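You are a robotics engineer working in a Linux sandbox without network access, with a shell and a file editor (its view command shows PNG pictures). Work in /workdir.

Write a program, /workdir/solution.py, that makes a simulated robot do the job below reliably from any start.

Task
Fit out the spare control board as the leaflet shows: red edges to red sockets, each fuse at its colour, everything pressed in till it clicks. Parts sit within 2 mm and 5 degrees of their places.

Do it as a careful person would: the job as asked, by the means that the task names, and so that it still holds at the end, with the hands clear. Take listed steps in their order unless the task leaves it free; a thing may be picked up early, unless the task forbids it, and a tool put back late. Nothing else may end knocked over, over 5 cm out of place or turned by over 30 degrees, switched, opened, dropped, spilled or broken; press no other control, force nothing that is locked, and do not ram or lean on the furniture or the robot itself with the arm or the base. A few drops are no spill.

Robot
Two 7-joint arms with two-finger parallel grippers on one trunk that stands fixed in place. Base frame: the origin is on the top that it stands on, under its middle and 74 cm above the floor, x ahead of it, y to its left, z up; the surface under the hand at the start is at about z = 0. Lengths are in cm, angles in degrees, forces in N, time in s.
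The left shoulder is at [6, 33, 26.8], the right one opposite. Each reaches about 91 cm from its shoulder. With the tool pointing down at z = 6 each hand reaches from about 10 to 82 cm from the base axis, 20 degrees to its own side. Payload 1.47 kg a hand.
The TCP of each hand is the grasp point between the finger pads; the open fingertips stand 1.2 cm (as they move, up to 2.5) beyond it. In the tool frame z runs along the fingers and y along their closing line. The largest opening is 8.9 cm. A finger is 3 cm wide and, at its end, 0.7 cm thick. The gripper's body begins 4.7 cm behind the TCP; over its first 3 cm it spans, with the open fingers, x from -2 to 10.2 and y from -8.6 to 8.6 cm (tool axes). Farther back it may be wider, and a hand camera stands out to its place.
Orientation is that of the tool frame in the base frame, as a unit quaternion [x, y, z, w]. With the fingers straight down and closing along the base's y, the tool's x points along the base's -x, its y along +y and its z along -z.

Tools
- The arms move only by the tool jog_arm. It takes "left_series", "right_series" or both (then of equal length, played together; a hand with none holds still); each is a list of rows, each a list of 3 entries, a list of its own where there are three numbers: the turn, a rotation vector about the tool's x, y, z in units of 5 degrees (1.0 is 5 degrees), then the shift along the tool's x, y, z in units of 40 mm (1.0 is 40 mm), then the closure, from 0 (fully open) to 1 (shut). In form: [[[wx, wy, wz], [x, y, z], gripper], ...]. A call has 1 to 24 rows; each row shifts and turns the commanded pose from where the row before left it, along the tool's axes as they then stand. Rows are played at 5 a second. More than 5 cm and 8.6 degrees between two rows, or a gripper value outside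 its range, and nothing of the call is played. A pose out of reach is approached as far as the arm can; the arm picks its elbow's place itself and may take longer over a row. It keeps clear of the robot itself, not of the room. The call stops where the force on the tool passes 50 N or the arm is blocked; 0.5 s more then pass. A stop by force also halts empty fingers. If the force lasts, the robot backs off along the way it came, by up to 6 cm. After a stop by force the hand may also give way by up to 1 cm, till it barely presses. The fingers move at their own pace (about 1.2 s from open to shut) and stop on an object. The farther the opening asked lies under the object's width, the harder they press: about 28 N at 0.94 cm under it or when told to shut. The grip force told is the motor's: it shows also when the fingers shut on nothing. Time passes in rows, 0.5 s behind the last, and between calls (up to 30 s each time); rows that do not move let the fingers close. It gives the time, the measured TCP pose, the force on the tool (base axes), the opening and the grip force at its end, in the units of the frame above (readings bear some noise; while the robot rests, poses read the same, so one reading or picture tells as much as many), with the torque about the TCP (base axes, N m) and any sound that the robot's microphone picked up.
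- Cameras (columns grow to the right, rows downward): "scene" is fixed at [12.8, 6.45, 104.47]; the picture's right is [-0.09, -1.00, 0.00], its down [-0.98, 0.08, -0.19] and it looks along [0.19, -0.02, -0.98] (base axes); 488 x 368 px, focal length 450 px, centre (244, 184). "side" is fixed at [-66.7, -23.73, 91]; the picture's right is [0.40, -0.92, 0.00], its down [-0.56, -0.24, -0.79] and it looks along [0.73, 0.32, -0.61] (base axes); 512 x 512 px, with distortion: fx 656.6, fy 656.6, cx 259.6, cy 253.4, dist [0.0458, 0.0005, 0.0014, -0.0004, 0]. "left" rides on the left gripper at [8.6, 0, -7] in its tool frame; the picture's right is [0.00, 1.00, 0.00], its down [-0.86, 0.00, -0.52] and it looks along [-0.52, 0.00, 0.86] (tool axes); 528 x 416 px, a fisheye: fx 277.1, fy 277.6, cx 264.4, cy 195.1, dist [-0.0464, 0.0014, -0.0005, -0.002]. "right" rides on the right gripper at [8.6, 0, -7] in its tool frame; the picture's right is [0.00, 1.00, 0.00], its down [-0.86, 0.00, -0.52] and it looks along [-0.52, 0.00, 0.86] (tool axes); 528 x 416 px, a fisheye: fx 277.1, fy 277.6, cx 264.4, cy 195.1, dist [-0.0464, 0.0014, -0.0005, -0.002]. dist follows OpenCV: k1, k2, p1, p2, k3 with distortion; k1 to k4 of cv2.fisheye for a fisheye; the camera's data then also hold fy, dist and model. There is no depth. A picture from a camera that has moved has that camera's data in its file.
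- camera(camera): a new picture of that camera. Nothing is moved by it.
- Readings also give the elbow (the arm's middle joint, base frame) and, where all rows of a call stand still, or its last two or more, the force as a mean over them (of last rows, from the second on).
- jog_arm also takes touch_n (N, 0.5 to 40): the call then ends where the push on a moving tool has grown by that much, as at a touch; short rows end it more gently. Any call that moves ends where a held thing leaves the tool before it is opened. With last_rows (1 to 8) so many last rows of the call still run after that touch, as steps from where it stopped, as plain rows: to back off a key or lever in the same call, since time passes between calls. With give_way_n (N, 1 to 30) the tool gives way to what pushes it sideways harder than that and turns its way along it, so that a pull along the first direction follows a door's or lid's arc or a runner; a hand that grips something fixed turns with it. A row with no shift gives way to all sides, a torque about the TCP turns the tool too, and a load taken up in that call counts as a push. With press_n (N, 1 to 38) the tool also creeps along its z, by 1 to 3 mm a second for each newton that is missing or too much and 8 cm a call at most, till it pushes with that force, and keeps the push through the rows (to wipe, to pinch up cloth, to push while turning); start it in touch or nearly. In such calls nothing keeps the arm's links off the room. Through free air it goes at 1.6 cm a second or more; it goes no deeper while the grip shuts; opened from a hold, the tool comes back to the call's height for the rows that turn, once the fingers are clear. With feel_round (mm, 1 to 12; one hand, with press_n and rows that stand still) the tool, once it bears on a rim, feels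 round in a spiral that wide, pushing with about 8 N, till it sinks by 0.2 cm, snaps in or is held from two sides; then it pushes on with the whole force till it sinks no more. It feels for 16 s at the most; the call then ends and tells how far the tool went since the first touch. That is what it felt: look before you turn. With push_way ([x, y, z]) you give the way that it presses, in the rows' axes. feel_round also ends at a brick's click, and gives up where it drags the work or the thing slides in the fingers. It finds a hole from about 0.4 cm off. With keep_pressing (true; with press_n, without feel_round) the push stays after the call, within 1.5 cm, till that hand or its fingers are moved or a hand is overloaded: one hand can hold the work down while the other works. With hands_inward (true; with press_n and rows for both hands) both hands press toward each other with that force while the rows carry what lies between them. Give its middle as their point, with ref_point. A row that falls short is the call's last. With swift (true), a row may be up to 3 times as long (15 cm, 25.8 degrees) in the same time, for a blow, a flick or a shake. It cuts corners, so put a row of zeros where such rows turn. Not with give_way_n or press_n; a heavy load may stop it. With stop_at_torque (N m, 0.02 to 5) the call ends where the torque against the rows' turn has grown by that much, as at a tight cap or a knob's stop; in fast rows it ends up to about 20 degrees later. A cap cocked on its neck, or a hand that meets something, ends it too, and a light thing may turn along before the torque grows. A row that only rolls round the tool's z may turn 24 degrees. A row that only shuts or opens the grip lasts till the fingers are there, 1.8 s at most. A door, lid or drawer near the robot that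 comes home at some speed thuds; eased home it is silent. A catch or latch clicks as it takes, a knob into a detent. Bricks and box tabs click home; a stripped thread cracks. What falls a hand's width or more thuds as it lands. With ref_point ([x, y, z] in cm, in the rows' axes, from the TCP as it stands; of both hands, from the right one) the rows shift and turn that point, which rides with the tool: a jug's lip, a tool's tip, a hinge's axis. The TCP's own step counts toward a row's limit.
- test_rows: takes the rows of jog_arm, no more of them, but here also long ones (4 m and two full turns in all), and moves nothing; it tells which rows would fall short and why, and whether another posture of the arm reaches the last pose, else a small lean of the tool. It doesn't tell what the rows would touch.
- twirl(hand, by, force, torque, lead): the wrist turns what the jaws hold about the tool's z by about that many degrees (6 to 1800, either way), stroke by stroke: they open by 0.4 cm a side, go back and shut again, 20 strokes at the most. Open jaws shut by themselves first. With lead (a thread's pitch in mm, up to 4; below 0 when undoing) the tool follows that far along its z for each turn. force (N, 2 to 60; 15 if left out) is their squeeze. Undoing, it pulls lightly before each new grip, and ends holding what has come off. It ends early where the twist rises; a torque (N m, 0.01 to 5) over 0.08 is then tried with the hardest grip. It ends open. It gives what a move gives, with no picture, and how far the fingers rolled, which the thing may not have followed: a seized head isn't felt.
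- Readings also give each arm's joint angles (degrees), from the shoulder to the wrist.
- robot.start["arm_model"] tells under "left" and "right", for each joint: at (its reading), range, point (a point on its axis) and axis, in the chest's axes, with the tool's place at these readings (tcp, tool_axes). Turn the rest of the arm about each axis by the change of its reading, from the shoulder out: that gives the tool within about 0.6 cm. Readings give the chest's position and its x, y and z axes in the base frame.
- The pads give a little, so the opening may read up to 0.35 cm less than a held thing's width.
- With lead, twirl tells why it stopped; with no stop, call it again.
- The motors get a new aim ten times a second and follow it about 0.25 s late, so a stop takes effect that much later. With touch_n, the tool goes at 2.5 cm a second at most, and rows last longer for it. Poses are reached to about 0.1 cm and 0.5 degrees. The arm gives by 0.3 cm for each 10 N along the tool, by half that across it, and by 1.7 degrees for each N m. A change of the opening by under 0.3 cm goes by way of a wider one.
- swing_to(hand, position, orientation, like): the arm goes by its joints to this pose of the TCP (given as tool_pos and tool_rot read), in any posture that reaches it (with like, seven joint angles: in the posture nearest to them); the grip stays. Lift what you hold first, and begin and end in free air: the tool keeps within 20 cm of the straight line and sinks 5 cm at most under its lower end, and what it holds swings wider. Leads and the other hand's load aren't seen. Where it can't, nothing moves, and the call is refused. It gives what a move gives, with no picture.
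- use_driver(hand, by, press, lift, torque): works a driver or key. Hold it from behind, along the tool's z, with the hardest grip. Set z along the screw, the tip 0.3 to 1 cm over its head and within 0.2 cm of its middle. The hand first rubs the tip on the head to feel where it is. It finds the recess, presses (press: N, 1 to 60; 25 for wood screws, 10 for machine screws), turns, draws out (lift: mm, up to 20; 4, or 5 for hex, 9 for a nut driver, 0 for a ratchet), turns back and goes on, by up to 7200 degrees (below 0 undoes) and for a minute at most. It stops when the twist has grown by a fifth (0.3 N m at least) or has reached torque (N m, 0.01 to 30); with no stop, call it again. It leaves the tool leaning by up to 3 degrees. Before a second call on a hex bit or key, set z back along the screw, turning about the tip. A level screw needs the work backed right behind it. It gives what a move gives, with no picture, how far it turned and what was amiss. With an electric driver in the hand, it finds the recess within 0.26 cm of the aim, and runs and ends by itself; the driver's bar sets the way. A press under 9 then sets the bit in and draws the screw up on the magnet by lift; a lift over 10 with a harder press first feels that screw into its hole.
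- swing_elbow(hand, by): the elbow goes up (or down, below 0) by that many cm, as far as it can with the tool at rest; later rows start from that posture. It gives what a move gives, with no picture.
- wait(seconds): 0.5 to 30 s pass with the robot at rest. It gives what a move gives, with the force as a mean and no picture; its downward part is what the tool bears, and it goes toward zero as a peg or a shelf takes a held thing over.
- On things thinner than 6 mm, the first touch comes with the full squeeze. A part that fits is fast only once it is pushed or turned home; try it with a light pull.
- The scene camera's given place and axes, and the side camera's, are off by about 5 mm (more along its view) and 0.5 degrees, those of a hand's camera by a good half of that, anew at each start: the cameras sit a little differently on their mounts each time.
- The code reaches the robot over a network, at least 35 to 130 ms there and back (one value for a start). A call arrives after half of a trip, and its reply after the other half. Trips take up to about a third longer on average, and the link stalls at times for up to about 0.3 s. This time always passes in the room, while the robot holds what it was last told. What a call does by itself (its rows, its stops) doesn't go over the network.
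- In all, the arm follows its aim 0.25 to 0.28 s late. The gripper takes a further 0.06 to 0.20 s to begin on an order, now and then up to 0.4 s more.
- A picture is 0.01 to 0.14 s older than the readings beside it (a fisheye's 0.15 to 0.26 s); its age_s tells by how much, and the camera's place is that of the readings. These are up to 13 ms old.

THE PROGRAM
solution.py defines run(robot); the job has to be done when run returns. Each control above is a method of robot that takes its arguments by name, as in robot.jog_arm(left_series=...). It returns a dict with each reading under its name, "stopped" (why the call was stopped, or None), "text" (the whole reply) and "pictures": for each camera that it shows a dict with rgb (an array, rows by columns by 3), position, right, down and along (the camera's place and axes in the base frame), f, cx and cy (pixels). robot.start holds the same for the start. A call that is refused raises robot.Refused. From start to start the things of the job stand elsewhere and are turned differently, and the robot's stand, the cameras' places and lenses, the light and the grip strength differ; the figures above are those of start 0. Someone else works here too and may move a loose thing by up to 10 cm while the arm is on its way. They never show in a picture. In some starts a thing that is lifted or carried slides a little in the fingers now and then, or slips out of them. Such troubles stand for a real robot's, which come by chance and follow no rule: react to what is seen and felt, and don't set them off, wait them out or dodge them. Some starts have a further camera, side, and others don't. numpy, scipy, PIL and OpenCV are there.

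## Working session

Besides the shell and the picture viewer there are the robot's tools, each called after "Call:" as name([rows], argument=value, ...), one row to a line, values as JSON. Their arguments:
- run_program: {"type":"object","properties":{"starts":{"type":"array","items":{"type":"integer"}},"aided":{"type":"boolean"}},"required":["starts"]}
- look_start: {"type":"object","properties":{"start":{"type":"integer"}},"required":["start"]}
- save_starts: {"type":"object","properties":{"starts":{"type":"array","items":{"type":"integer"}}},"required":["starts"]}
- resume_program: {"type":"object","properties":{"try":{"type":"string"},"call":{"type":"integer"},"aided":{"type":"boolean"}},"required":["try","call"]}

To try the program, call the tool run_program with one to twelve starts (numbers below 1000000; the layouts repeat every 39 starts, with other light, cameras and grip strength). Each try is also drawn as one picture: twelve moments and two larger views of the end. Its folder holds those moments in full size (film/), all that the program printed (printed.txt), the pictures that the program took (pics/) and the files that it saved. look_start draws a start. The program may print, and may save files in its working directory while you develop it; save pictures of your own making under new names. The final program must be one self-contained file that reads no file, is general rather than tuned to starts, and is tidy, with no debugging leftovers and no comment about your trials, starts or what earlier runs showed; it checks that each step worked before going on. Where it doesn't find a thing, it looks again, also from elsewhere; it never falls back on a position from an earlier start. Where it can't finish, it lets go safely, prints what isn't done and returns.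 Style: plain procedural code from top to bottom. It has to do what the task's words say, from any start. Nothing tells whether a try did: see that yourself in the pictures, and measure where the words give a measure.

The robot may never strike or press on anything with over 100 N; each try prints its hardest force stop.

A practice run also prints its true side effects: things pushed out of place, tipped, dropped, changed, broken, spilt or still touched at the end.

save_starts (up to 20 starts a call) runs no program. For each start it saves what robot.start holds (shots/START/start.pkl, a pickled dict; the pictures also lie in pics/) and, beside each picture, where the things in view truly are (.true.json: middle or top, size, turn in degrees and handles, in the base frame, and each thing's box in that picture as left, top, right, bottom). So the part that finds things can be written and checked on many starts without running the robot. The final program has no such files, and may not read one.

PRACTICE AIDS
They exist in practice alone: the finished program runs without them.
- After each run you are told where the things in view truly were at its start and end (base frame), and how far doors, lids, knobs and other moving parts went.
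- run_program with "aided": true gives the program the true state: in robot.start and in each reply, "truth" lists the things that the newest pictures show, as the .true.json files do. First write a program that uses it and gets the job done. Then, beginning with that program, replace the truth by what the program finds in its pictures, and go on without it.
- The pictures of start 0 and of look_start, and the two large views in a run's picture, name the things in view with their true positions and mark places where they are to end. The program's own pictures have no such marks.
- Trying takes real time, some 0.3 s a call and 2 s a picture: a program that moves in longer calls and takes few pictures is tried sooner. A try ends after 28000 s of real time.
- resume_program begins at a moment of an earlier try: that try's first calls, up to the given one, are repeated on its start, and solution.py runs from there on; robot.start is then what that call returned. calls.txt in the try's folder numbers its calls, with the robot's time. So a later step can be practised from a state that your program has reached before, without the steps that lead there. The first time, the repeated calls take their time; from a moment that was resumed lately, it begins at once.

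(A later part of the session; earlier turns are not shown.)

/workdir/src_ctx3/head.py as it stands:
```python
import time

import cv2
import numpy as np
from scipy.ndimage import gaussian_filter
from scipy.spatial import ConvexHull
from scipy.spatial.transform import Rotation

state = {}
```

```bash
cd /workdir; ls; wc -l src/*.py; ls tmp | head -80
```

```text
mk.py
pics
runs
shots
solution.py
src
src_ctx3
src_ctx4
src_ctx5
src_ctx6
start0
tmp
   271 src/arm.py
    75 src/dev.py
    44 src/dev2.py
    67 src/devlib.py
    24 src/e1.py
    35 src/e2.py
    20 src/e3.py
    30 src/e4.py
    15 src/e5.py
    20 src/e6.py
    26 src/e7.py
    42 src/e8.py
    32 src/ex.py
   273 src/finding.py
   100 src/geom.py
   125 src/grasp.py
     9 src/head.py
   344 src/job.py
   147 src/models.py
   138 src/motion.py
   219 src/parts.py
   222 src/plan.py
    56 src/pmodels.py
   134 src/search.py
   104 src/views.py
   238 src/vision.py
    14 src/x1.py
    22 src/x2.py
    35 src/x3.py
    21 src/x4.py
  2902 total
a.png
a19.png
a5.png
b.png
board.pkl
board2.pkl
c.png
c1.py
c2.py
cal12.pkl
cal19.pkl
cal36.pkl
cal5.pkl
cp.py
crop.py
crops.py
e.py
ed.py
f1.py
f2.py
f3.py
f4.py
f5.py
f6.py
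f7.py
f8.py
fit.py
ins.py
k1.py
k2.py
k3.py
k4.py
k5.py
lab.py
lab2.py
lg.py
m.py
m1.py
mont.py
mountL0.npy
o1.py
o1.txt
o2.txt
p1.py
params.json
params_keep.json
r1.py
r2.py
r3.py
r4.py
r5.py
r6.py
rf.py
rf2.py
s1.py
s2.py
s3.py
scenes0.png
scenes10.png
scenes20.png
scenes30.png
sm.py
t.py
t2.py
t3.py
truth.pkl
w12.pkl
w19.pkl
w36.pkl
w5.pkl
z.py
z2.py
z3.py
z4.py
```

```bash
cd /workdir; cat src/head.py src/geom.py src/models.py
```

```text
import time

import cv2
import numpy as np
from scipy.ndimage import gaussian_filter
from scipy.spatial.transform import Rotation

state = {}

# ---------------------------------------------------------------- geometry

UP = np.array([0.0, 0.0, 1.0])
POINT_DOWN = np.diag([-1.0, 1.0, -1.0])


def unit(v):
    return np.asarray(v, float) / (np.linalg.norm(v) + 1e-12)


def turn(axis, degrees):
    axis = np.eye(3)["xyz".index(axis)] if isinstance(axis, str) else unit(axis)
    return cv2.Rodrigues(axis * np.radians(degrees))[0]


def frame(rot=None, pos=(0, 0, 0)):
    T = np.eye(4)
    T[:3, :3] = np.eye(3) if rot is None else rot
    T[:3, 3] = pos
    return T


def inverse(T):
    return frame(T[:3, :3].T, -T[:3, :3].T @ T[:3, 3])


def apply(T, points):
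    return np.asarray(points, float) @ T[:3, :3].T + T[:3, 3]


def shifted(T, by):
    return frame(T[:3, :3], T[:3, 3] + by)


def rotation_vector(rot):
    return Rotation.from_matrix(rot).as_rotvec()


def nudged(T, step):
    """T shifted by step[:3] and turned about its own origin by step[3:], both in the outer axes."""
    return frame(cv2.Rodrigues(np.array(step[3:], float))[0] @ T[:3, :3], T[:3, 3] + step[:3])


def difference(A, B):
    """The step that nudges B onto A."""
    return np.r_[A[:3, 3] - B[:3, 3], rotation_vector(A[:3, :3] @ B[:3, :3].T)]


def apart(A, B):
    step = difference(A, B)
    return np.linalg.norm(step[:3]), np.degrees(np.linalg.norm(step[3:]))


def heading(T, axis=0):
    return np.degrees(np.arctan2(T[1, axis], T[0, axis]))


# ---------------------------------------------------------------- cameras


def camera_frame(picture):
    u, _, vt = np.linalg.svd(np.column_stack([picture["right"], picture["down"], picture["along"]]))
    return frame(u @ vt, picture["position"])


def lens_of(picture):
    return {"f": np.array([picture["f"], picture.get("fy", picture["f"])]),
            "centre": np.array([picture["cx"], picture["cy"]]),
            "dist": np.array(picture.get("dist", np.zeros(5)), float),
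            "fisheye": picture.get("model") == "fisheye"}


def project(lens, points):
    """Pixels of points given in the camera's frame."""
    points = np.asarray(points, float)
    k = lens["dist"]
    if lens["fisheye"]:
        radius = np.hypot(points[..., 0], points[..., 1]) + 1e-9
        angle = np.minimum(np.arctan2(radius, points[..., 2]), 1.45)
        a2 = angle * angle
        scale = angle * (1 + a2 * (k[0] + a2 * (k[1] + a2 * (k[2] + a2 * k[3])))) / radius
        flat = points[..., :2] * scale[..., None]
    else:
        flat = points[..., :2] / np.maximum(points[..., 2:], 1e-3)
        r2 = np.minimum((flat ** 2).sum(-1, keepdims=True), 4.0)
        flat = flat * (1 + r2 * (k[0] + r2 * k[1]))
    return flat * lens["f"] + lens["centre"]


def rays(lens, pixels):
    """Unit directions, in the camera's frame, through these pixels."""
    flat = (np.asarray(pixels, float) - lens["centre"]) / lens["f"]
    radius = np.hypot(flat[..., 0], flat[..., 1]) + 1e-9
    k = lens["dist"] if lens["fisheye"] else np.r_[lens["dist"][:2], 0, 0]
    a = radius
    for _ in range(6):
        a2 = np.minimum(a * a, 2.2)
        a = radius / (1 + a2 * (k[0] + a2 * (k[1] + a2 * (k[2] + a2 * k[3]))))
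    angle = a if lens["fisheye"] else np.arctan(a)
    return np.concatenate([flat * (np.sin(angle) / radius)[..., None], np.cos(angle)[..., None]], -1)
# ---------------------------------------------------------------- the things, as boxes (cm)
# Each part has its origin under its middle at the tips of its pins, with its red edge toward -x.
# The board's x runs to the right as seen from its front, its y toward the leaflet.

COLOURS = {
    "blue": (0.14, 0.2, 0.7), "gold": (0.7, 0.47, 0.06), "sky": (0.13, 0.42, 0.72), "yellow": (0.8, 0.65, 0.1),
    "red": (0.68, 0.14, 0.14), "green": (0.2, 0.58, 0.25), "plug": (0.12, 0.4, 0.15), "purple": (0.25, 0.17, 0.45),
    "orange": (0.7, 0.28, 0.07), "white": (0.7, 0.7, 0.68), "black": (0.1, 0.1, 0.1), "steel": (0.65, 0.65, 0.65),
    "pin": (0.55, 0.4, 0.15), "solder": (0.7, 0.6, 0.35), "red hole": (0.25, 0.03, 0.03),
    "black hole": (0.03, 0.03, 0.03), "chip": (0.16, 0.16, 0.16), "pcb": (0.1, 0.32, 0.2),
    "shade": (0.2, 0.2, 0.2), "plate": (0.38, 0.39, 0.41), "grey": (0.56, 0.56, 0.57), "paper": (0.72, 0.7, 0.66)}
PITCH, PLATE_TOP, PCB_TOP, SOCKET_TOP = 0.254, 0.6, 1.56, 2.39
DRIVER_XS = (-5.7, -3.6, -1.5, 0.6, 2.7)
FUSE_YS = (-0.8, -2.4, -4.0)
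DRIVERS = {"axis driver": "blue", "extruder driver": "gold"}
FUSES = {"red": "red fuse", "sky": "blue fuse", "yellow": "yellow fuse"}
# The board's pin sockets: (colour, x, y, pins).
SOCKETS = ([(colour, x + side, 2.5, 8) for x in DRIVER_XS for colour, side in (("red", -0.635), ("black", 0.635))]
           + [("red", -6.2, -2.6, 13), ("black", -1.6, -2.6, 10), ("red", 0.81, -2.6, 7), ("black", 2.59, -2.6, 7)])


def block(material, x, y, width, depth, z0, z1):
    return (material, x - width / 2, x + width / 2, y - depth / 2, y + depth / 2, z0, z1)


def spaced(count, pitch):
    return (np.arange(count) - (count - 1) / 2) * pitch


def ring(material, x, y, width, depth, wall, z0, z1):
    return ([block(material, x + side * (width - wall) / 2, y, wall, depth, z0, z1) for side in (-1, 1)]
            + [block(material, x, y + side * (depth - wall) / 2, width, wall, z0, z1) for side in (-1, 1)])


def module_boxes(colour, width, depth, edge, row_x, pins):
    """A small circuit board with a red edge, standing on a red and a black row of pins."""
    boxes = [block(colour, 0, 0, width, depth, 0.85, 1.0), block("red", (edge - width) / 2, 0, edge, depth, 1.0, 1.005)]
    for material, x, count in zip(("red", "black"), (-row_x, row_x), pins):
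        boxes.append(block(material, x, 0, 0.24, count * PITCH - 0.01, 0.6, 0.85))
        for y in spaced(count, PITCH):
            boxes += [block("pin", x, y, 0.045, 0.045, 0, 0.6), block("solder", x, y, 0.08, 0.08, 1.0, 1.03)]
    return boxes


def heatsink_boxes(colour, width, depth, top, fins):
    return ([block(colour, 0, 0, width, depth, 1.0, 1.29)]
            + [block(colour, x, 0, 0.094, depth, 1.29, top) for x in spaced(fins, (width - 0.094) / (fins - 1))])


def board_boxes():
    boxes = [block("plate", 0.11, 0, 19.92, 13.14, 0, 0.58), block("pcb", 0.11, 0, 16.42, 10.45, 1.4, PCB_TOP),
             block("shade", 0.11, 0, 16, 10, 0.58, 1.4)]
    for colour, x, y, pins in SOCKETS:
        length = pins * PITCH + 0.135
        boxes += ring(colour, x, y, 0.39, length, 0.08, PCB_TOP, SOCKET_TOP)
        boxes += [block(colour, x, y + rib, 0.38, 0.06, PCB_TOP, SOCKET_TOP - 0.07) for rib in spaced(pins - 1, PITCH)]
        boxes.append(block(colour + " hole", x, y, 0.37, length - 0.02, PCB_TOP, SOCKET_TOP - 0.09))
    boxes += [block("chip", x, 0.86, 0.5, 0.4, PCB_TOP, PCB_TOP + 0.03) for x in DRIVER_XS]
    for x in (-7.15, 4.15):
        boxes += ring("black", x, 2.5, 0.71, 2.78, 0.13, PCB_TOP, 2.18)
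    boxes += ring("green", 6.3, 2.7, 2.49, 1.37, 0.11, PCB_TOP, 2.48) + [("green", 5.1, 5.75, 2.97, 3.35, PCB_TOP, 2.4)]
    for y, colour in zip(FUSE_YS, FUSES):
        boxes += ring("black", 6.2, y, 2.05, 0.65, 0.2, PCB_TOP, SOCKET_TOP)
        boxes += [block("black hole", 6.2, y, 2.0, 0.6, PCB_TOP, SOCKET_TOP - 0.05),
                  block(colour, 4.79, y, 0.6, 0.6, PCB_TOP, PCB_TOP + 0.01)]
    return boxes


def make_model(boxes, solids=None):
    """A drawable model from rows of (material, x0, x1, y0, y1, z0, z1); solids are its coarser shape."""
    spans = np.array([box[1:] for box in boxes], float).reshape(-1, 3, 2)
    lo, hi = spans.min(2), spans.max(2)
    names = sorted({box[0] for box in boxes})
    coarse = np.array([box[1:] for box in solids or boxes], float).reshape(-1, 3, 2)
    return {"lo": lo, "hi": hi, "corners": lo[:, None] + SIGNS * (hi - lo)[:, None],
            "bounds": (lo.min(0), hi.max(0)), "names": names,
            "material": np.array([names.index(box[0]) for box in boxes]),
            "colours": np.array([COLOURS[name] for name in names], float),
            "centres": coarse.mean(2), "halves": np.ptp(coarse, axis=2) / 2}


def make_models():
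    solid = lambda *sizes: block("", *sizes)
    models = {}
    for kind, colour in DRIVERS.items():
        models[kind] = make_model(
            module_boxes("white", 1.51, 2.02, 0.2, 0.635, (8, 8)) + heatsink_boxes(colour, 1.09, 1.38, 2.18, 5),
            [solid(0, 0, 1.52, 2.03, 0.6, 1.0), solid(0, 0, 1.1, 1.4, 1.0, 2.2), solid(0, 0, 1.34, 1.86, 0, 0.6)])
    for colour, kind in FUSES.items():
        models[kind] = make_model(
            [block(colour, 0, 0, 1.88, 0.48, 0.64, 1.81)] + [block("steel", x, 0, 0.5, 0.07, 0, 0.64) for x in (-0.47, 0.47)],
            [solid(0, 0, 1.9, 0.5, 0.64, 1.82), solid(0, 0, 1.46, 0.08, 0, 0.64)])
    models["terminal block"] = make_model(
        [block("green", 0, 0, 2.28, 1.28, 0.9, 2.24), ("plug", -0.5, 1.05, -0.485, 0.485, 0, 0.9),
         ("plug", -1.05, -0.5, -0.485, 0.17, 0, 0.9)]
        + [block("black", x, -0.64, 0.33, 0.01, 1.22, 1.71) for x in spaced(4, 0.51)]
        + [block("steel", x, 0.1, 0.25, 0.25, 2.24, 2.25) for x in spaced(4, 0.51)],
        [solid(0, 0, 2.3, 1.3, 0.9, 2.25), solid(0, 0, 2.1, 0.97, 0, 0.9)])
    models["radio module"] = make_model(
        module_boxes("black", 2.09, 2.8, 0.24, 0.89, (7, 7)) + [block("steel", 0, -0.3, 1.42, 1.74, 1.0, 1.42)],
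        [solid(0, 0, 2.1, 2.8, 0.85, 1.0), solid(0, -0.3, 1.44, 1.76, 1.0, 1.42), solid(0, 0, 2.03, 1.8, 0, 0.85)])
    models["host module"] = make_model(
        module_boxes("purple", 5.49, 3.97, 0.31, 2.3, (13, 10)) + heatsink_boxes("steel", 3.39, 2.99, 2.1, 11),
        [solid(0, 0, 5.5, 4.0, 0.85, 1.0), solid(0, 0, 3.4, 3.0, 1.0, 2.1), solid(0, 0, 4.85, 3.3, 0, 0.85)])
    fan = [block("orange", 0, 0, 11.88, 4.18, 2.73, 2.98)]
    for side in (-1, 1):
        fan += [block("orange", side * 5.65, 0, 0.58, 4.18, 0.6, 2.73), block("orange", side * 5.65, 0, 0.3, 2.4, 0, 0.6),
                block("black", side * 2.6, 0, 3.98, 3.98, 2.98, 3.98)]
    models["fan bridge"] = make_model(fan)
    plate = block("grey", 0, 0, 17, 11, 0, PLATE_TOP)
    models["driver holder"] = make_model(
        [plate] + [block("grey", 2.78 * k, 2.8 if k % 2 else -2.8, 1.02, 1.8, 0.5, 1.38) for k in range(-2, 3)])
    models["module holder"] = make_model(
        [plate, block("grey", -3.85, 2.45, 4.3, 3, 0.5, 1.4), block("grey", 4.78, 2.45, 1.55, 2.2, 0.5, 1.4)]
        + [block("grey", 2.22 + x, -3.1, 2.3, 0.8, 0.5, 1.46) for x in spaced(3, 4.03)])
    models["board"] = make_model(
        board_boxes(),
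        [solid(0.11, 0, 19.95, 13.15, 0, 0.65), solid(0.11, 0, 16.45, 10.45, 0.6, PCB_TOP + 0.03), solid(6.3, 2.7, 2.5, 1.4, 1, 2.48)]
        + [solid(x, y, 0.42, pins * PITCH + 0.14, 1, SOCKET_TOP) for _, x, y, pins in SOCKETS]
        + [solid(x, 2.5, 0.72, 2.8, 1, 2.2) for x in (-7.15, 4.15)]
        + [solid(6.2, y, 2.06, 0.66, 1, SOCKET_TOP) for y in FUSE_YS])
    return models


SIGNS = np.array([[x, y, z] for x in (0, 1) for y in (0, 1) for z in (0, 1)])
MODELS = make_models()

BENCH = (make_model([("grey", -300, 300, -300, 300, -20, 0)]), np.eye(4))

# The ways to grip each kind: a box round its upright (width, depth, bottom, top), and the axes across which it is taken.
GRIPS = {**{kind: [(1.1, 1.4, 1.0, 2.2, "yx"), (1.52, 2.03, 0.6, 1.0, "yx"), (0.2, 1.0, 0, 2.18, "z")] for kind in DRIVERS},
         **{kind: [(1.9, 0.5, 0.64, 1.82, "xy"), (0.5, 0.08, 0, 1.82, "z")] for kind in FUSES.values()},
         "terminal block": [(2.3, 1.3, 0.9, 2.25, "xy"), (1.2, 0.5, 0, 2.25, "z")],
         "radio module": [(2.1, 2.8, 0.85, 1.0, "yx")],
         "host module": [(3.4, 3.0, 1.0, 2.1, "yx"), (5.5, 4.0, 0.85, 1.0, "y")],
         "fan bridge": [(11.88, 4.18, 2.73, 2.98, "y")]}
# For passing a part from hand to hand: the first hand grips it below this height, the second above.
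WAISTS = {**{kind: 1.42 for kind in DRIVERS}, **{kind: 1.2 for kind in FUSES.values()}, "terminal block": 1.55, "host module": 1.42}
# The leaflet's steps: kind, seated place on the board, and height of the rim that the pins meet first.
STEPS = ([("axis driver", (x, 2.5, 1.8), SOCKET_TOP) for x in DRIVER_XS[:4]]
         + [("extruder driver", (DRIVER_XS[4], 2.5, 1.8), SOCKET_TOP)]
         + [(kind, (6.2, y, 1.75), SOCKET_TOP) for kind, y in zip(FUSES.values(), FUSE_YS)]
         + [("terminal block", (6.3, 2.7, 1.57), 2.48), ("radio module", (1.7, -2.6, 1.8), SOCKET_TOP),
            ("host module", (-3.9, -2.6, 1.8), SOCKET_TOP), ("fan bridge", (-1.5, 2.5, 1.58), 2.18)])
PLACES = {kind: place for kind, place, _ in STEPS}
COUNTS = {kind: sum(step[0] == kind for step in STEPS) for kind, _, _ in STEPS}
EITHER_WAY_ROUND = (*FUSES.values(), "fan bridge")
```

```bash
cd /workdir; cat src/arm.py src/motion.py
```

```text
# ---------------------------------------------------------------- arms: kinematics and clearance

HANDS = ("left", "right")
# Balls (link, x, y, z, radius) that cover the right arm standing straight up, from its shoulder;
# the left arm is its mirror image.
ARM_BALLS = np.array([
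    [2, 0, 8, 0, 6.0], [2, 0, 8, 9, 6.0], [2, 0, 0, 11, 5.8], [3, 0, 0, 20, 5.4], [3, 4.5, 0, 28.5, 5.6],
    [4, 5.3, -9, 29.3, 5.2], [4, 0, -8, 36, 5.2], [4, -2.5, 0, 39, 5.0], [4, -2.5, 0, 45, 4.6],
    [5, -2.5, -2, 50, 4.4], [5, -2.5, -6.5, 54, 3.4], [5, -2.5, -7.5, 59, 3.4], [5, -2.5, -7, 63.5, 4.2],
    [6, -2.5, 0, 63.5, 4.8], [6, -6.5, 0, 63.5, 4.8], [6, -10.1, 0, 63, 4.8], [6, -10.1, 0, 69, 4.4]])
# Balls (x, y, z, radius) that cover the gripper's body, knuckles and camera, in the tool frame.
HAND_BALLS = np.array([
    [0, 0, -15, 4.4], [0, 0, -11.5, 4.2], [0, 3.2, -7.7, 3.0], [0, -3.2, -7.7, 3.0], [0, 0, -7.7, 3.0],
    [8.6, 0, -7.5, 1.9], [5.5, 0, -9, 1.6], [-4.0, 0, -9.8, 2.6],
    [0, 6.5, -5.5, 2.2], [0, -6.5, -5.5, 2.2]])
EASY_RANGE = np.array([[-160, 160], [-52, 70], [-85, 85], [40, 168], [-105, 105], [-50, 145], [-170, 170]])
JOINT_WEIGHTS = np.array([1, 1, 0.8, 0.8, 0.5, 0.5, 0.3])
TRUNK_BALLS = np.array([[0, 0, 3, 6], [4, 0, 9, 3.8], [-1, 0, 9, 5], [-6, 0, 9, 5]]
                       + [[-0.2 * (z - 10), 0, z, 3.0] for z in range(14, 95, 4)], float)


def read_arm_model(hand):
    """Joint axes and tool frame of the arm standing straight up, in the base frame."""
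    model = state["readings"]["arm_model"][hand]
    chest = frame(np.array(state["readings"]["chest axes"]).T, state["readings"]["chest position"])
    points, axes, T = [], [], chest
    for point, axis, angle in zip(np.array(model["point"]), np.array(model["axis"]), model["at"]):
        points.append(apply(T, point))
        axes.append(unit(T[:3, :3] @ axis))
        rot = turn(axis, -angle)
        T = T @ frame(rot, point - rot @ point)
    u, _, vt = np.linalg.svd(np.array(model["tool_axes"]).T)
    tool = T @ frame(u @ vt, model["tcp"])
    axes = np.array(axes)
    cross = np.cross(np.eye(3)[None], axes[:, None, :])
    links = np.r_[ARM_BALLS[:, 0], np.full(len(HAND_BALLS), 7)].astype(int) - 1
    mirror = [1, 1 if hand == "right" else -1, 1]
    centres = np.vstack([ARM_BALLS[:, 1:4] * mirror + points[0], apply(tool, HAND_BALLS[:, :3])])
    column = [np.r_[points[0][:2], z, 6.3] for z in (0, 6, 12, 18, 24, 28)] + [np.r_[points[0][:2] - [6.5, 0], 2.5, 3.6]]
    return {"points": np.array(points), "axes": axes, "cross": cross, "cross2": cross @ cross, "tool": tool,
            "range": np.array(model["range"]), "links": links, "centres": centres,
            "radii": np.r_[ARM_BALLS[:, 4], HAND_BALLS[:, 3]], "column": np.array(column)}


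def link_frames(hand, joints):
    """For postures (n, 7): turns (n, 7, 3, 3) and shifts (n, 7, 3) of the links from the straight arm."""
    arm = state["arms"][hand]
    a = np.radians(np.atleast_2d(joints))[..., None, None]
    own = np.eye(3) + np.sin(a) * arm["cross"] + (1 - np.cos(a)) * arm["cross2"]
    shift = arm["points"] - (own @ arm["points"][..., None])[..., 0]
    for i in range(1, 7):
        shift[:, i] = shift[:, i - 1] + (own[:, i - 1] @ shift[:, i, :, None])[..., 0]
        own[:, i] = own[:, i - 1] @ own[:, i]
    return own, shift


def tool_frames(hand, joints):
    rot, shift = link_frames(hand, joints)
    T = np.tile(np.eye(4), (len(rot), 1, 1))
    T[:, :3, :3], T[:, :3, 3] = rot[:, 6], shift[:, 6]
    return T @ state["arms"][hand]["tool"]


def solve_postures(hand, goals, seeds, rounds=30):
    """Postures near the seeds (n, 7) that put the tool at the goals, and which of them get there."""
    arm = state["arms"][hand]
    q = np.array(seeds, float).reshape(-1, 7)
    goals = np.broadcast_to(goals, (len(q), 4, 4))
    reached = np.zeros(len(q), bool)
    todo = np.arange(len(q))
    for _ in range(rounds):
        rot, shift = link_frames(hand, q[todo])
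        tip = rot[:, 6] @ arm["tool"][:3, 3] + shift[:, 6]
        rest = goals[todo, :3, :3] @ (rot[:, 6] @ arm["tool"][:3, :3]).transpose(0, 2, 1)
        error = np.hstack([(goals[todo, :3, 3] - tip) / 30, rotation_vector(rest)])
        size = np.linalg.norm(error, axis=1)
        reached[todo] = size < 0.002
        axes = (rot @ arm["axes"][..., None])[..., 0]
        points = (rot @ arm["points"][..., None])[..., 0] + shift
        J = np.concatenate([np.cross(axes, tip[:, None] - points) / 30, axes], 2)
        error *= np.minimum(1, 0.6 / (size + 1e-9))[:, None]
        step = J @ np.linalg.solve(J.transpose(0, 2, 1) @ J + 0.003 * np.eye(6), error[..., None])
        moved = q[todo] + np.degrees(step[..., 0])
        moved[:, ::2] = (moved[:, ::2] + 180) % 360 - 180
        moved[:, 1::2] = np.clip(moved[:, 1::2], arm["range"][1::2, 0], arm["range"][1::2, 1])
        q[todo] = moved
        todo = todo[size >= 0.002]
        if not len(todo):
            break
    return q, reached & (joint_margin(hand, q) > 0)


def joint_margin(hand, joints):
    limits = state["arms"][hand]["range"]
    return np.minimum(joints - limits[:, 0], limits[:, 1] - joints).min(-1)


def arm_balls(hand, joints):
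    arm = state["arms"][hand]
    rot, shift = link_frames(hand, joints)
    return (rot[:, arm["links"]] @ arm["centres"][..., None])[..., 0] + shift[:, arm["links"]]


def box_distance(points, boxes):
    """Least signed distance of points (..., 3) from boxes given as (frame, half sizes)."""
    least = np.full(points.shape[:-1], 99.0)
    for T, half in boxes:
        out = np.abs((points - T[:3, 3]) @ T[:3, :3]) - half
        least = np.minimum(least, np.linalg.norm(np.maximum(out, 0), axis=-1) + np.minimum(out.max(-1), 0))
    return least


def ball_gap(centres, radii, others):
    """Least gap between balls (n, k, 3) and fixed balls (m, 4)."""
    squared = (centres ** 2).sum(-1)[..., None] - 2 * centres @ others[:, :3].T + (others[:, :3] ** 2).sum(-1)
    return (np.sqrt(np.maximum(squared, 0)) - others[:, 3] - radii[:, None]).min((1, 2))


def other_hand(hand):
    return HANDS[1 - HANDS.index(hand)]


def joints_of(hand):
    return np.array(state["readings"][hand + "_joint angles"])


def clearances(hand, joints, extra=(), other=None):
    """Least gaps (cm) of the arm in these postures: from the bench and low things, from tall things, from the robot.

    extra holds further balls in the tool frame; other is the other arm's posture, if it counts.
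    """
    arm = state["arms"][hand]
    joints = np.atleast_2d(joints)
    centres, radii, links = arm_balls(hand, joints), arm["radii"], arm["links"]
    if len(extra):
        extra = np.array(extra, float)
        tools = tool_frames(hand, joints)
        more = (tools[:, None, :3, :3] @ extra[:, :3, None])[..., 0] + tools[:, None, :3, 3]
        centres, radii = np.concatenate([centres, more], 1), np.r_[radii, extra[:, 3]]
        links = np.r_[links, np.full(len(extra), 6)]
    below = centres[..., 2].copy()
    near = below - radii < 9
    below[near] = np.minimum(below[near], box_distance(centres[near], state["low boxes"]))
    own = [ball_gap(centres, radii, np.vstack([TRUNK_BALLS, state["arms"][other_hand(hand)]["column"]])) - 0.7,
           ball_gap(centres[:, links >= 4], radii[links >= 4], arm["column"]) - 1.2]
    for upper, lower in ((links == 1, links >= 4), (links == 2, links >= 5), ((links == 3) | (links == 4), links == 6)):
        between = np.linalg.norm(centres[:, upper, None] - centres[:, None, lower], axis=-1)
        own.append((between - radii[upper, None] - radii[lower]).min((1, 2)) - 1.5)
    if other is not None:
        name = other_hand(hand)
        balls = np.c_[arm_balls(name, other)[0], state["arms"][name]["radii"]]
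        own.append(ball_gap(centres, radii, np.vstack([balls, np.r_[tool_frames(name, other)[0, :3, 3], 6.0]])) - 3)
    return np.c_[(below - radii).min(1), (box_distance(centres, state["walls"]) - radii).min(1) - 2, np.min(own, 0)]


def travel_balls(hand):
    """Balls round the fingers and what they hold, for moves through free air."""
    half = state["readings"][hand + "_finger_gap"] / 2 + 0.4
    balls = [[0, half, 0.8, 2.2], [0, -half, 0.8, 2.2]]
    part = state["held"][hand]
    if part is not None:
        lo, hi = MODELS[part["kind"]]["bounds"]
        radius = np.linalg.norm((hi - lo)[1:]) / 2 + 0.3
        for x in np.linspace(lo[0], hi[0], 5)[[1, 3]]:
            balls.append(np.r_[apply(part["in_hand"], np.r_[x, (lo + hi)[1:] / 2]), radius])
    return np.array(balls)


def posture_cost(hand, joints, gaps):
    """Low for postures with room to spare, far from the joints' limits, with the elbow up and nothing twisted."""
    limits = state["arms"][hand]["range"]
    margins = np.minimum(joints - limits[:, 0], limits[:, 1] - joints)
    rot, shift = link_frames(hand, joints)
    elbow = (rot[:, 3] @ state["arms"][hand]["points"][3] + shift[:, 3])[:, 2]
    twisted = np.maximum(0, np.maximum(EASY_RANGE[:, 0] - joints, joints - EASY_RANGE[:, 1])).sum(1)
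    return ((np.maximum(0, 1 - margins / 25) ** 2).sum(1) * 4 + np.maximum(0, 1 - gaps.min(1) / 4) ** 2 * 4
            + np.maximum(0, 1 - np.abs(joints[:, 5]) / 25) ** 2 + twisted / 12
            + (56 - elbow) / 15 + (joints[:, 4] / 110) ** 2 + (joints[:, 2] / 110) ** 2)


def find_postures(hand, goals, extra=(), other=None, least_gap=0.6, seeds=24):
    """For each goal, the clear postures that reach it and their costs, best first."""
    arm = state["arms"][hand]
    goals = np.array(goals).reshape(-1, 4, 4)
    q = state["random"].normal([0, 10, 0, 110, 0, 50, 0], [35, 30, 40, 30, 55, 45, 130], (len(goals), seeds, 7))
    toward = goals[:, :3, 3] - 20 * goals[:, :3, 2] - arm["points"][0]
    q[..., 0] += (np.degrees(np.arctan2(toward[:, 1], toward[:, 0])) * arm["axes"][0, 2])[:, None]
    q[:, 0] = joints_of(hand)
    q = np.clip(q.reshape(-1, 7), arm["range"][:, 0], arm["range"][:, 1])
    q, good = solve_postures(hand, np.repeat(goals, seeds, 0), q)
    good &= joint_margin(hand, q) > 5
    cost = np.full(len(q), np.inf)
    if good.any():
        gaps = clearances(hand, q[good], extra, other)
        cost[good] = np.where(gaps.min(1) >= least_gap, posture_cost(hand, q[good], gaps), np.inf)
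    found = []
    for postures, costs in zip(q.reshape(-1, seeds, 7), cost.reshape(-1, seeds)):
        order = np.argsort(costs)[:np.isfinite(costs).sum()]
        found.append((postures[order], costs[order]))
    return found


def travel_gaps(hand, joints, zone):
    """The clearances for a move through free air; the edge of the zone, a box for the tool to stay in, counts as tall."""
    gaps = clearances(hand, joints, travel_balls(hand), joints_of(other_hand(hand)))
    if zone is not None:
        gaps[:, 1] = np.minimum(gaps[:, 1], np.maximum(4.5 - box_distance(tool_frames(hand, joints)[:, :3, 3], [zone]), 0))
    return gaps


def way_is_clear(hand, start, goal, ends):
    """Whether a straight joint move keeps off everything; near the ends of its path it may be as close as they are."""
    postures, end_gaps, zone = ends
    q = np.linspace(start, goal, 3 + int(np.abs((goal - start) * JOINT_WEIGHTS).max() / 2))
    from_ends = np.linalg.norm((q[:, None] - postures) * JOINT_WEIGHTS, axis=-1)[..., None]
    needed = np.minimum([2.5, 2.5, 1.5], (end_gaps - 0.4 + from_ends / 15).min(1))
    return bool((travel_gaps(hand, q, zone) >= needed).all())


def grow_trees(hand, ends):
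    """A chain of postures from one end to the other, found by growing a random tree from each; or None."""
    postures, random = ends[0], state["random"]
    trees = [[(q, None)] for q in postures]
    for tree, tool in zip(trees, tool_frames(hand, postures)):
        for rise in (5, 12, 22):
            q, good = solve_postures(hand, shifted(tool, rise * UP), tree[-1][0])
            if good[0] and way_is_clear(hand, tree[-1][0], q[0], ends):
                tree.append((q[0], len(tree) - 1))
    lowest, highest = np.minimum(EASY_RANGE[:, 0], postures.min(0)), np.maximum(EASY_RANGE[:, 1], postures.max(0))
    for attempt in range(700):
        tree, target = trees[attempt % 2], trees[1 - attempt % 2]
        if attempt >= 1:
            aim = postures[0] + (postures[1] - postures[0]) * random.uniform() + random.normal(0, 15 + attempt / 12, 7)
            aim = np.clip(aim, lowest, highest)
            near = int(np.argmin([np.linalg.norm((q - aim) * JOINT_WEIGHTS) for q, _ in tree]))
            step = aim - tree[near][0]
            aim = tree[near][0] + step * min(1, 50 / np.linalg.norm(step * JOINT_WEIGHTS))
            if not way_is_clear(hand, tree[near][0], aim, ends):
                continue
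            tree.append((aim, near))
        near = int(np.argmin([np.linalg.norm((q - tree[-1][0]) * JOINT_WEIGHTS) for q, _ in target]))
        if way_is_clear(hand, tree[-1][0], target[near][0], ends):
            halves = [[], []]
            for half, nodes, index in zip(halves, (tree, target), (len(tree) - 1, near)):
                while index is not None:
                    posture, index = nodes[index]
                    half.append(posture)
            return halves[attempt % 2][::-1] + halves[1 - attempt % 2]
    return None


def plan_path(hand, start, goal, zone):
    """Postures to pass, ending with the goal, such that straight joint moves between them are clear; or None."""
    ends = np.array([start, goal]), travel_gaps(hand, [start, goal], zone), zone
    if ends[1][1].min() < -0.5:
        return None
    chain = [start, goal] if way_is_clear(hand, start, goal, ends) else grow_trees(hand, ends)
    for share in (0.6, 0.5, 0.3, 0.2, 0) if chain else ():
        i = 1
        while i < len(chain) - 1:
            before, here, after = chain[i - 1:i + 2]
            if way_is_clear(hand, before, after, ends):
                del chain[i]
                continue
            chord = (after - before) * JOINT_WEIGHTS
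            along = np.clip((here - before) * JOINT_WEIGHTS @ chord / (chord @ chord), 0, 1)
            tighter = here + share * (before + along * (after - before) - here)
            if way_is_clear(hand, before, tighter, ends) and way_is_clear(hand, tighter, after, ends):
                chain[i] = tighter
            i += 1
    return chain and chain[1:]
# ---------------------------------------------------------------- moving the hands

FULL_GAP = 8.9


def call(name, **arguments):
    reply = getattr(state["robot"], name)(**arguments)
    state["readings"].update(reply)
    state["tool"] = {hand: tool_pose(hand) for hand in HANDS}
    state["clicks"] += "snap" in str(reply.get("heard"))
    trace(name, arguments, reply)
    return reply


def tool_pose(hand):
    readings = state["readings"]
    return frame(Rotation.from_quat(readings[hand + "_tool_rot"]).as_matrix(), readings[hand + "_tool_pos"])


def rows_between(start, goal, closure, step):
    spin = rotation_vector(start[:3, :3].T @ goal[:3, :3])
    shift = goal[:3, 3] - start[:3, 3]
    count = max(1, int(np.ceil(max(np.linalg.norm(shift) / step, np.degrees(np.linalg.norm(spin)) / 6))))
    rows = []
    for i in range(count):
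        rot = start[:3, :3] @ cv2.Rodrigues(spin * i / count)[0]
        rows.append([(np.degrees(spin) / count / 5).tolist(), (rot.T @ shift / count / 4).tolist(), closure])
    return rows


def jog(hand, *goals, step=1.0, rest=0, **options):
    """Leads the tool straight through the goals, then stands still for some rows; gives the last reply."""
    rows, start, closure = [], state["tool"][hand], state["closure"][hand]
    for goal in goals:
        rows += rows_between(start, goal, closure, step)
        start = goal
    rows += [[[0, 0, 0], [0, 0, 0], closure]] * rest
    for i in range(0, len(rows), 24):
        reply = call("jog_arm", **{hand + "_series": rows[i:i + 24]}, **options)
        if reply["stopped"]:
            break
    return reply


def creep(hand, *goals, step=0.5, touch_n=6, rest=0):
    """A short, gentle move; with the tool set to give way it also ends closer to its goal."""
    return jog(hand, *goals, step=step, rest=rest, touch_n=touch_n, give_way_n=20)


def arrived(hand, goal):
    distance, angle = apart(state["tool"][hand], goal)
    return distance < 0.8 and angle < 3


def set_gap(hand, gap):
    state["closure"][hand] = float(np.clip(1 - gap / FULL_GAP, 0, 1))
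    return jog(hand, rest=1)[hand + "_finger_gap"]


def swing(hand, posture, goal=None, depth=0):
    """One joint move to the posture; in halves where the tool would stray from the straight line, or the move is refused.

    Gives "there", "refused", "stopped", or "astray" if the arm took another posture.
    """
    start = joints_of(hand)
    poses = tool_frames(hand, np.linspace(start, posture, 9))
    tips, goal = poses[:, :3, 3], poses[-1] if goal is None else goal
    stray = np.linalg.norm(tips - np.linspace(tips[0], tips[-1], 9), axis=1).max()
    if stray < 12 and tips[:, 2].min() > min(tips[0, 2], tips[-1, 2]) - 3:
        try:
            reply = call("swing_to", hand=hand, position=goal[:3, 3].tolist(), like=posture.tolist(),
                         orientation=Rotation.from_matrix(goal[:3, :3]).as_quat().tolist())
            if reply["stopped"] or not arrived(hand, goal):
                return "stopped"
            meant, taken = arm_balls(hand, [posture, joints_of(hand)])
            return "there" if np.linalg.norm(meant - taken, axis=1).max() < 5 else "astray"
        except state["robot"].Refused as refusal:
            trace("refused", posture, refusal)
    if depth == 4:
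        return "refused"
    outcome = swing(hand, (start + posture) / 2, None, depth + 1)
    return swing(hand, posture, goal, depth + 1) if outcome == "there" else outcome


def travel(hand, goal, postures):
    """Brings the tool through free air to the goal, in the first of these postures that it can get to.

    A part is carried low and well over the bench where there is such a way.
    """
    over_bench = (state["board"] @ frame(None, [0, -4, 0]), np.array([47, 24, 26]))
    for zone in [None] if state["held"][hand] is None else [over_bench, None]:
        for posture in postures[:4]:
            outcome = "refused"
            for passing in plan_path(hand, joints_of(hand), posture, zone) or []:
                outcome = swing(hand, passing, goal if passing is posture else None)
                if outcome != "there":
                    break
            trace("travel", (hand, posture, zone), outcome)
            if outcome == "stopped":
                jog(hand, shifted(state["tool"][hand], 3 * UP), touch_n=10)
                return False
            if outcome != "refused" and arrived(hand, goal):
                return True
    return False


def choose_parking(hand):
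    """A folded posture, turned as far from the work as the room allows."""
    arm, best, least = state["arms"][hand], None, np.inf
    toward = state["board"][:3, 3] - arm["points"][0]
    facing = np.degrees(np.arctan2(toward[1], toward[0])) * arm["axes"][0, 2]
    work = [(state["board"] @ frame(None, [0, -2, 0]), np.array([36, 18, 60]))]
    for shoulder, elbow in ((-15, 125), (-25, 145), (-35, 130), (-42, 152)):
        for way in (-1, 1):
            for roll in (-90, 0, 90, 160):
                q = np.tile([0.0, shoulder, 0, elbow, 0, 180 - shoulder - elbow, roll], (36, 1))
                q[:, 0] = np.clip(facing + way * 5 * np.arange(36), *EASY_RANGE[0])
                gaps = clearances(hand, q, [[0, 0, 0, 4.0]])[:, 1:].min(1)
                balls = arm_balls(hand, q)
                room = np.minimum(box_distance(balls, work)[:, arm["links"] >= 4].mean(1), 20)
                room += np.minimum(np.linalg.norm((balls - state["board"][:3, 3])[..., :2], axis=-1).min(1), 30)
                costs = (np.arange(36) / 4 - room + 4 * np.maximum(4 - gaps, 0)
                         + 4 * np.maximum(2.5 - np.minimum.accumulate(gaps), 0))
                if costs.min() < least:
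                    best, least = q[costs.argmin()], costs.min()
    return best


def park(hand):
    posture = state["parking"][hand]
    pose = tool_frames(hand, posture)[0]
    return arrived(hand, pose) or travel(hand, pose, [posture] * 3)


def take_up(hand):
    """Makes this the working hand."""
    state["active"] = hand
    park(other_hand(hand))
```

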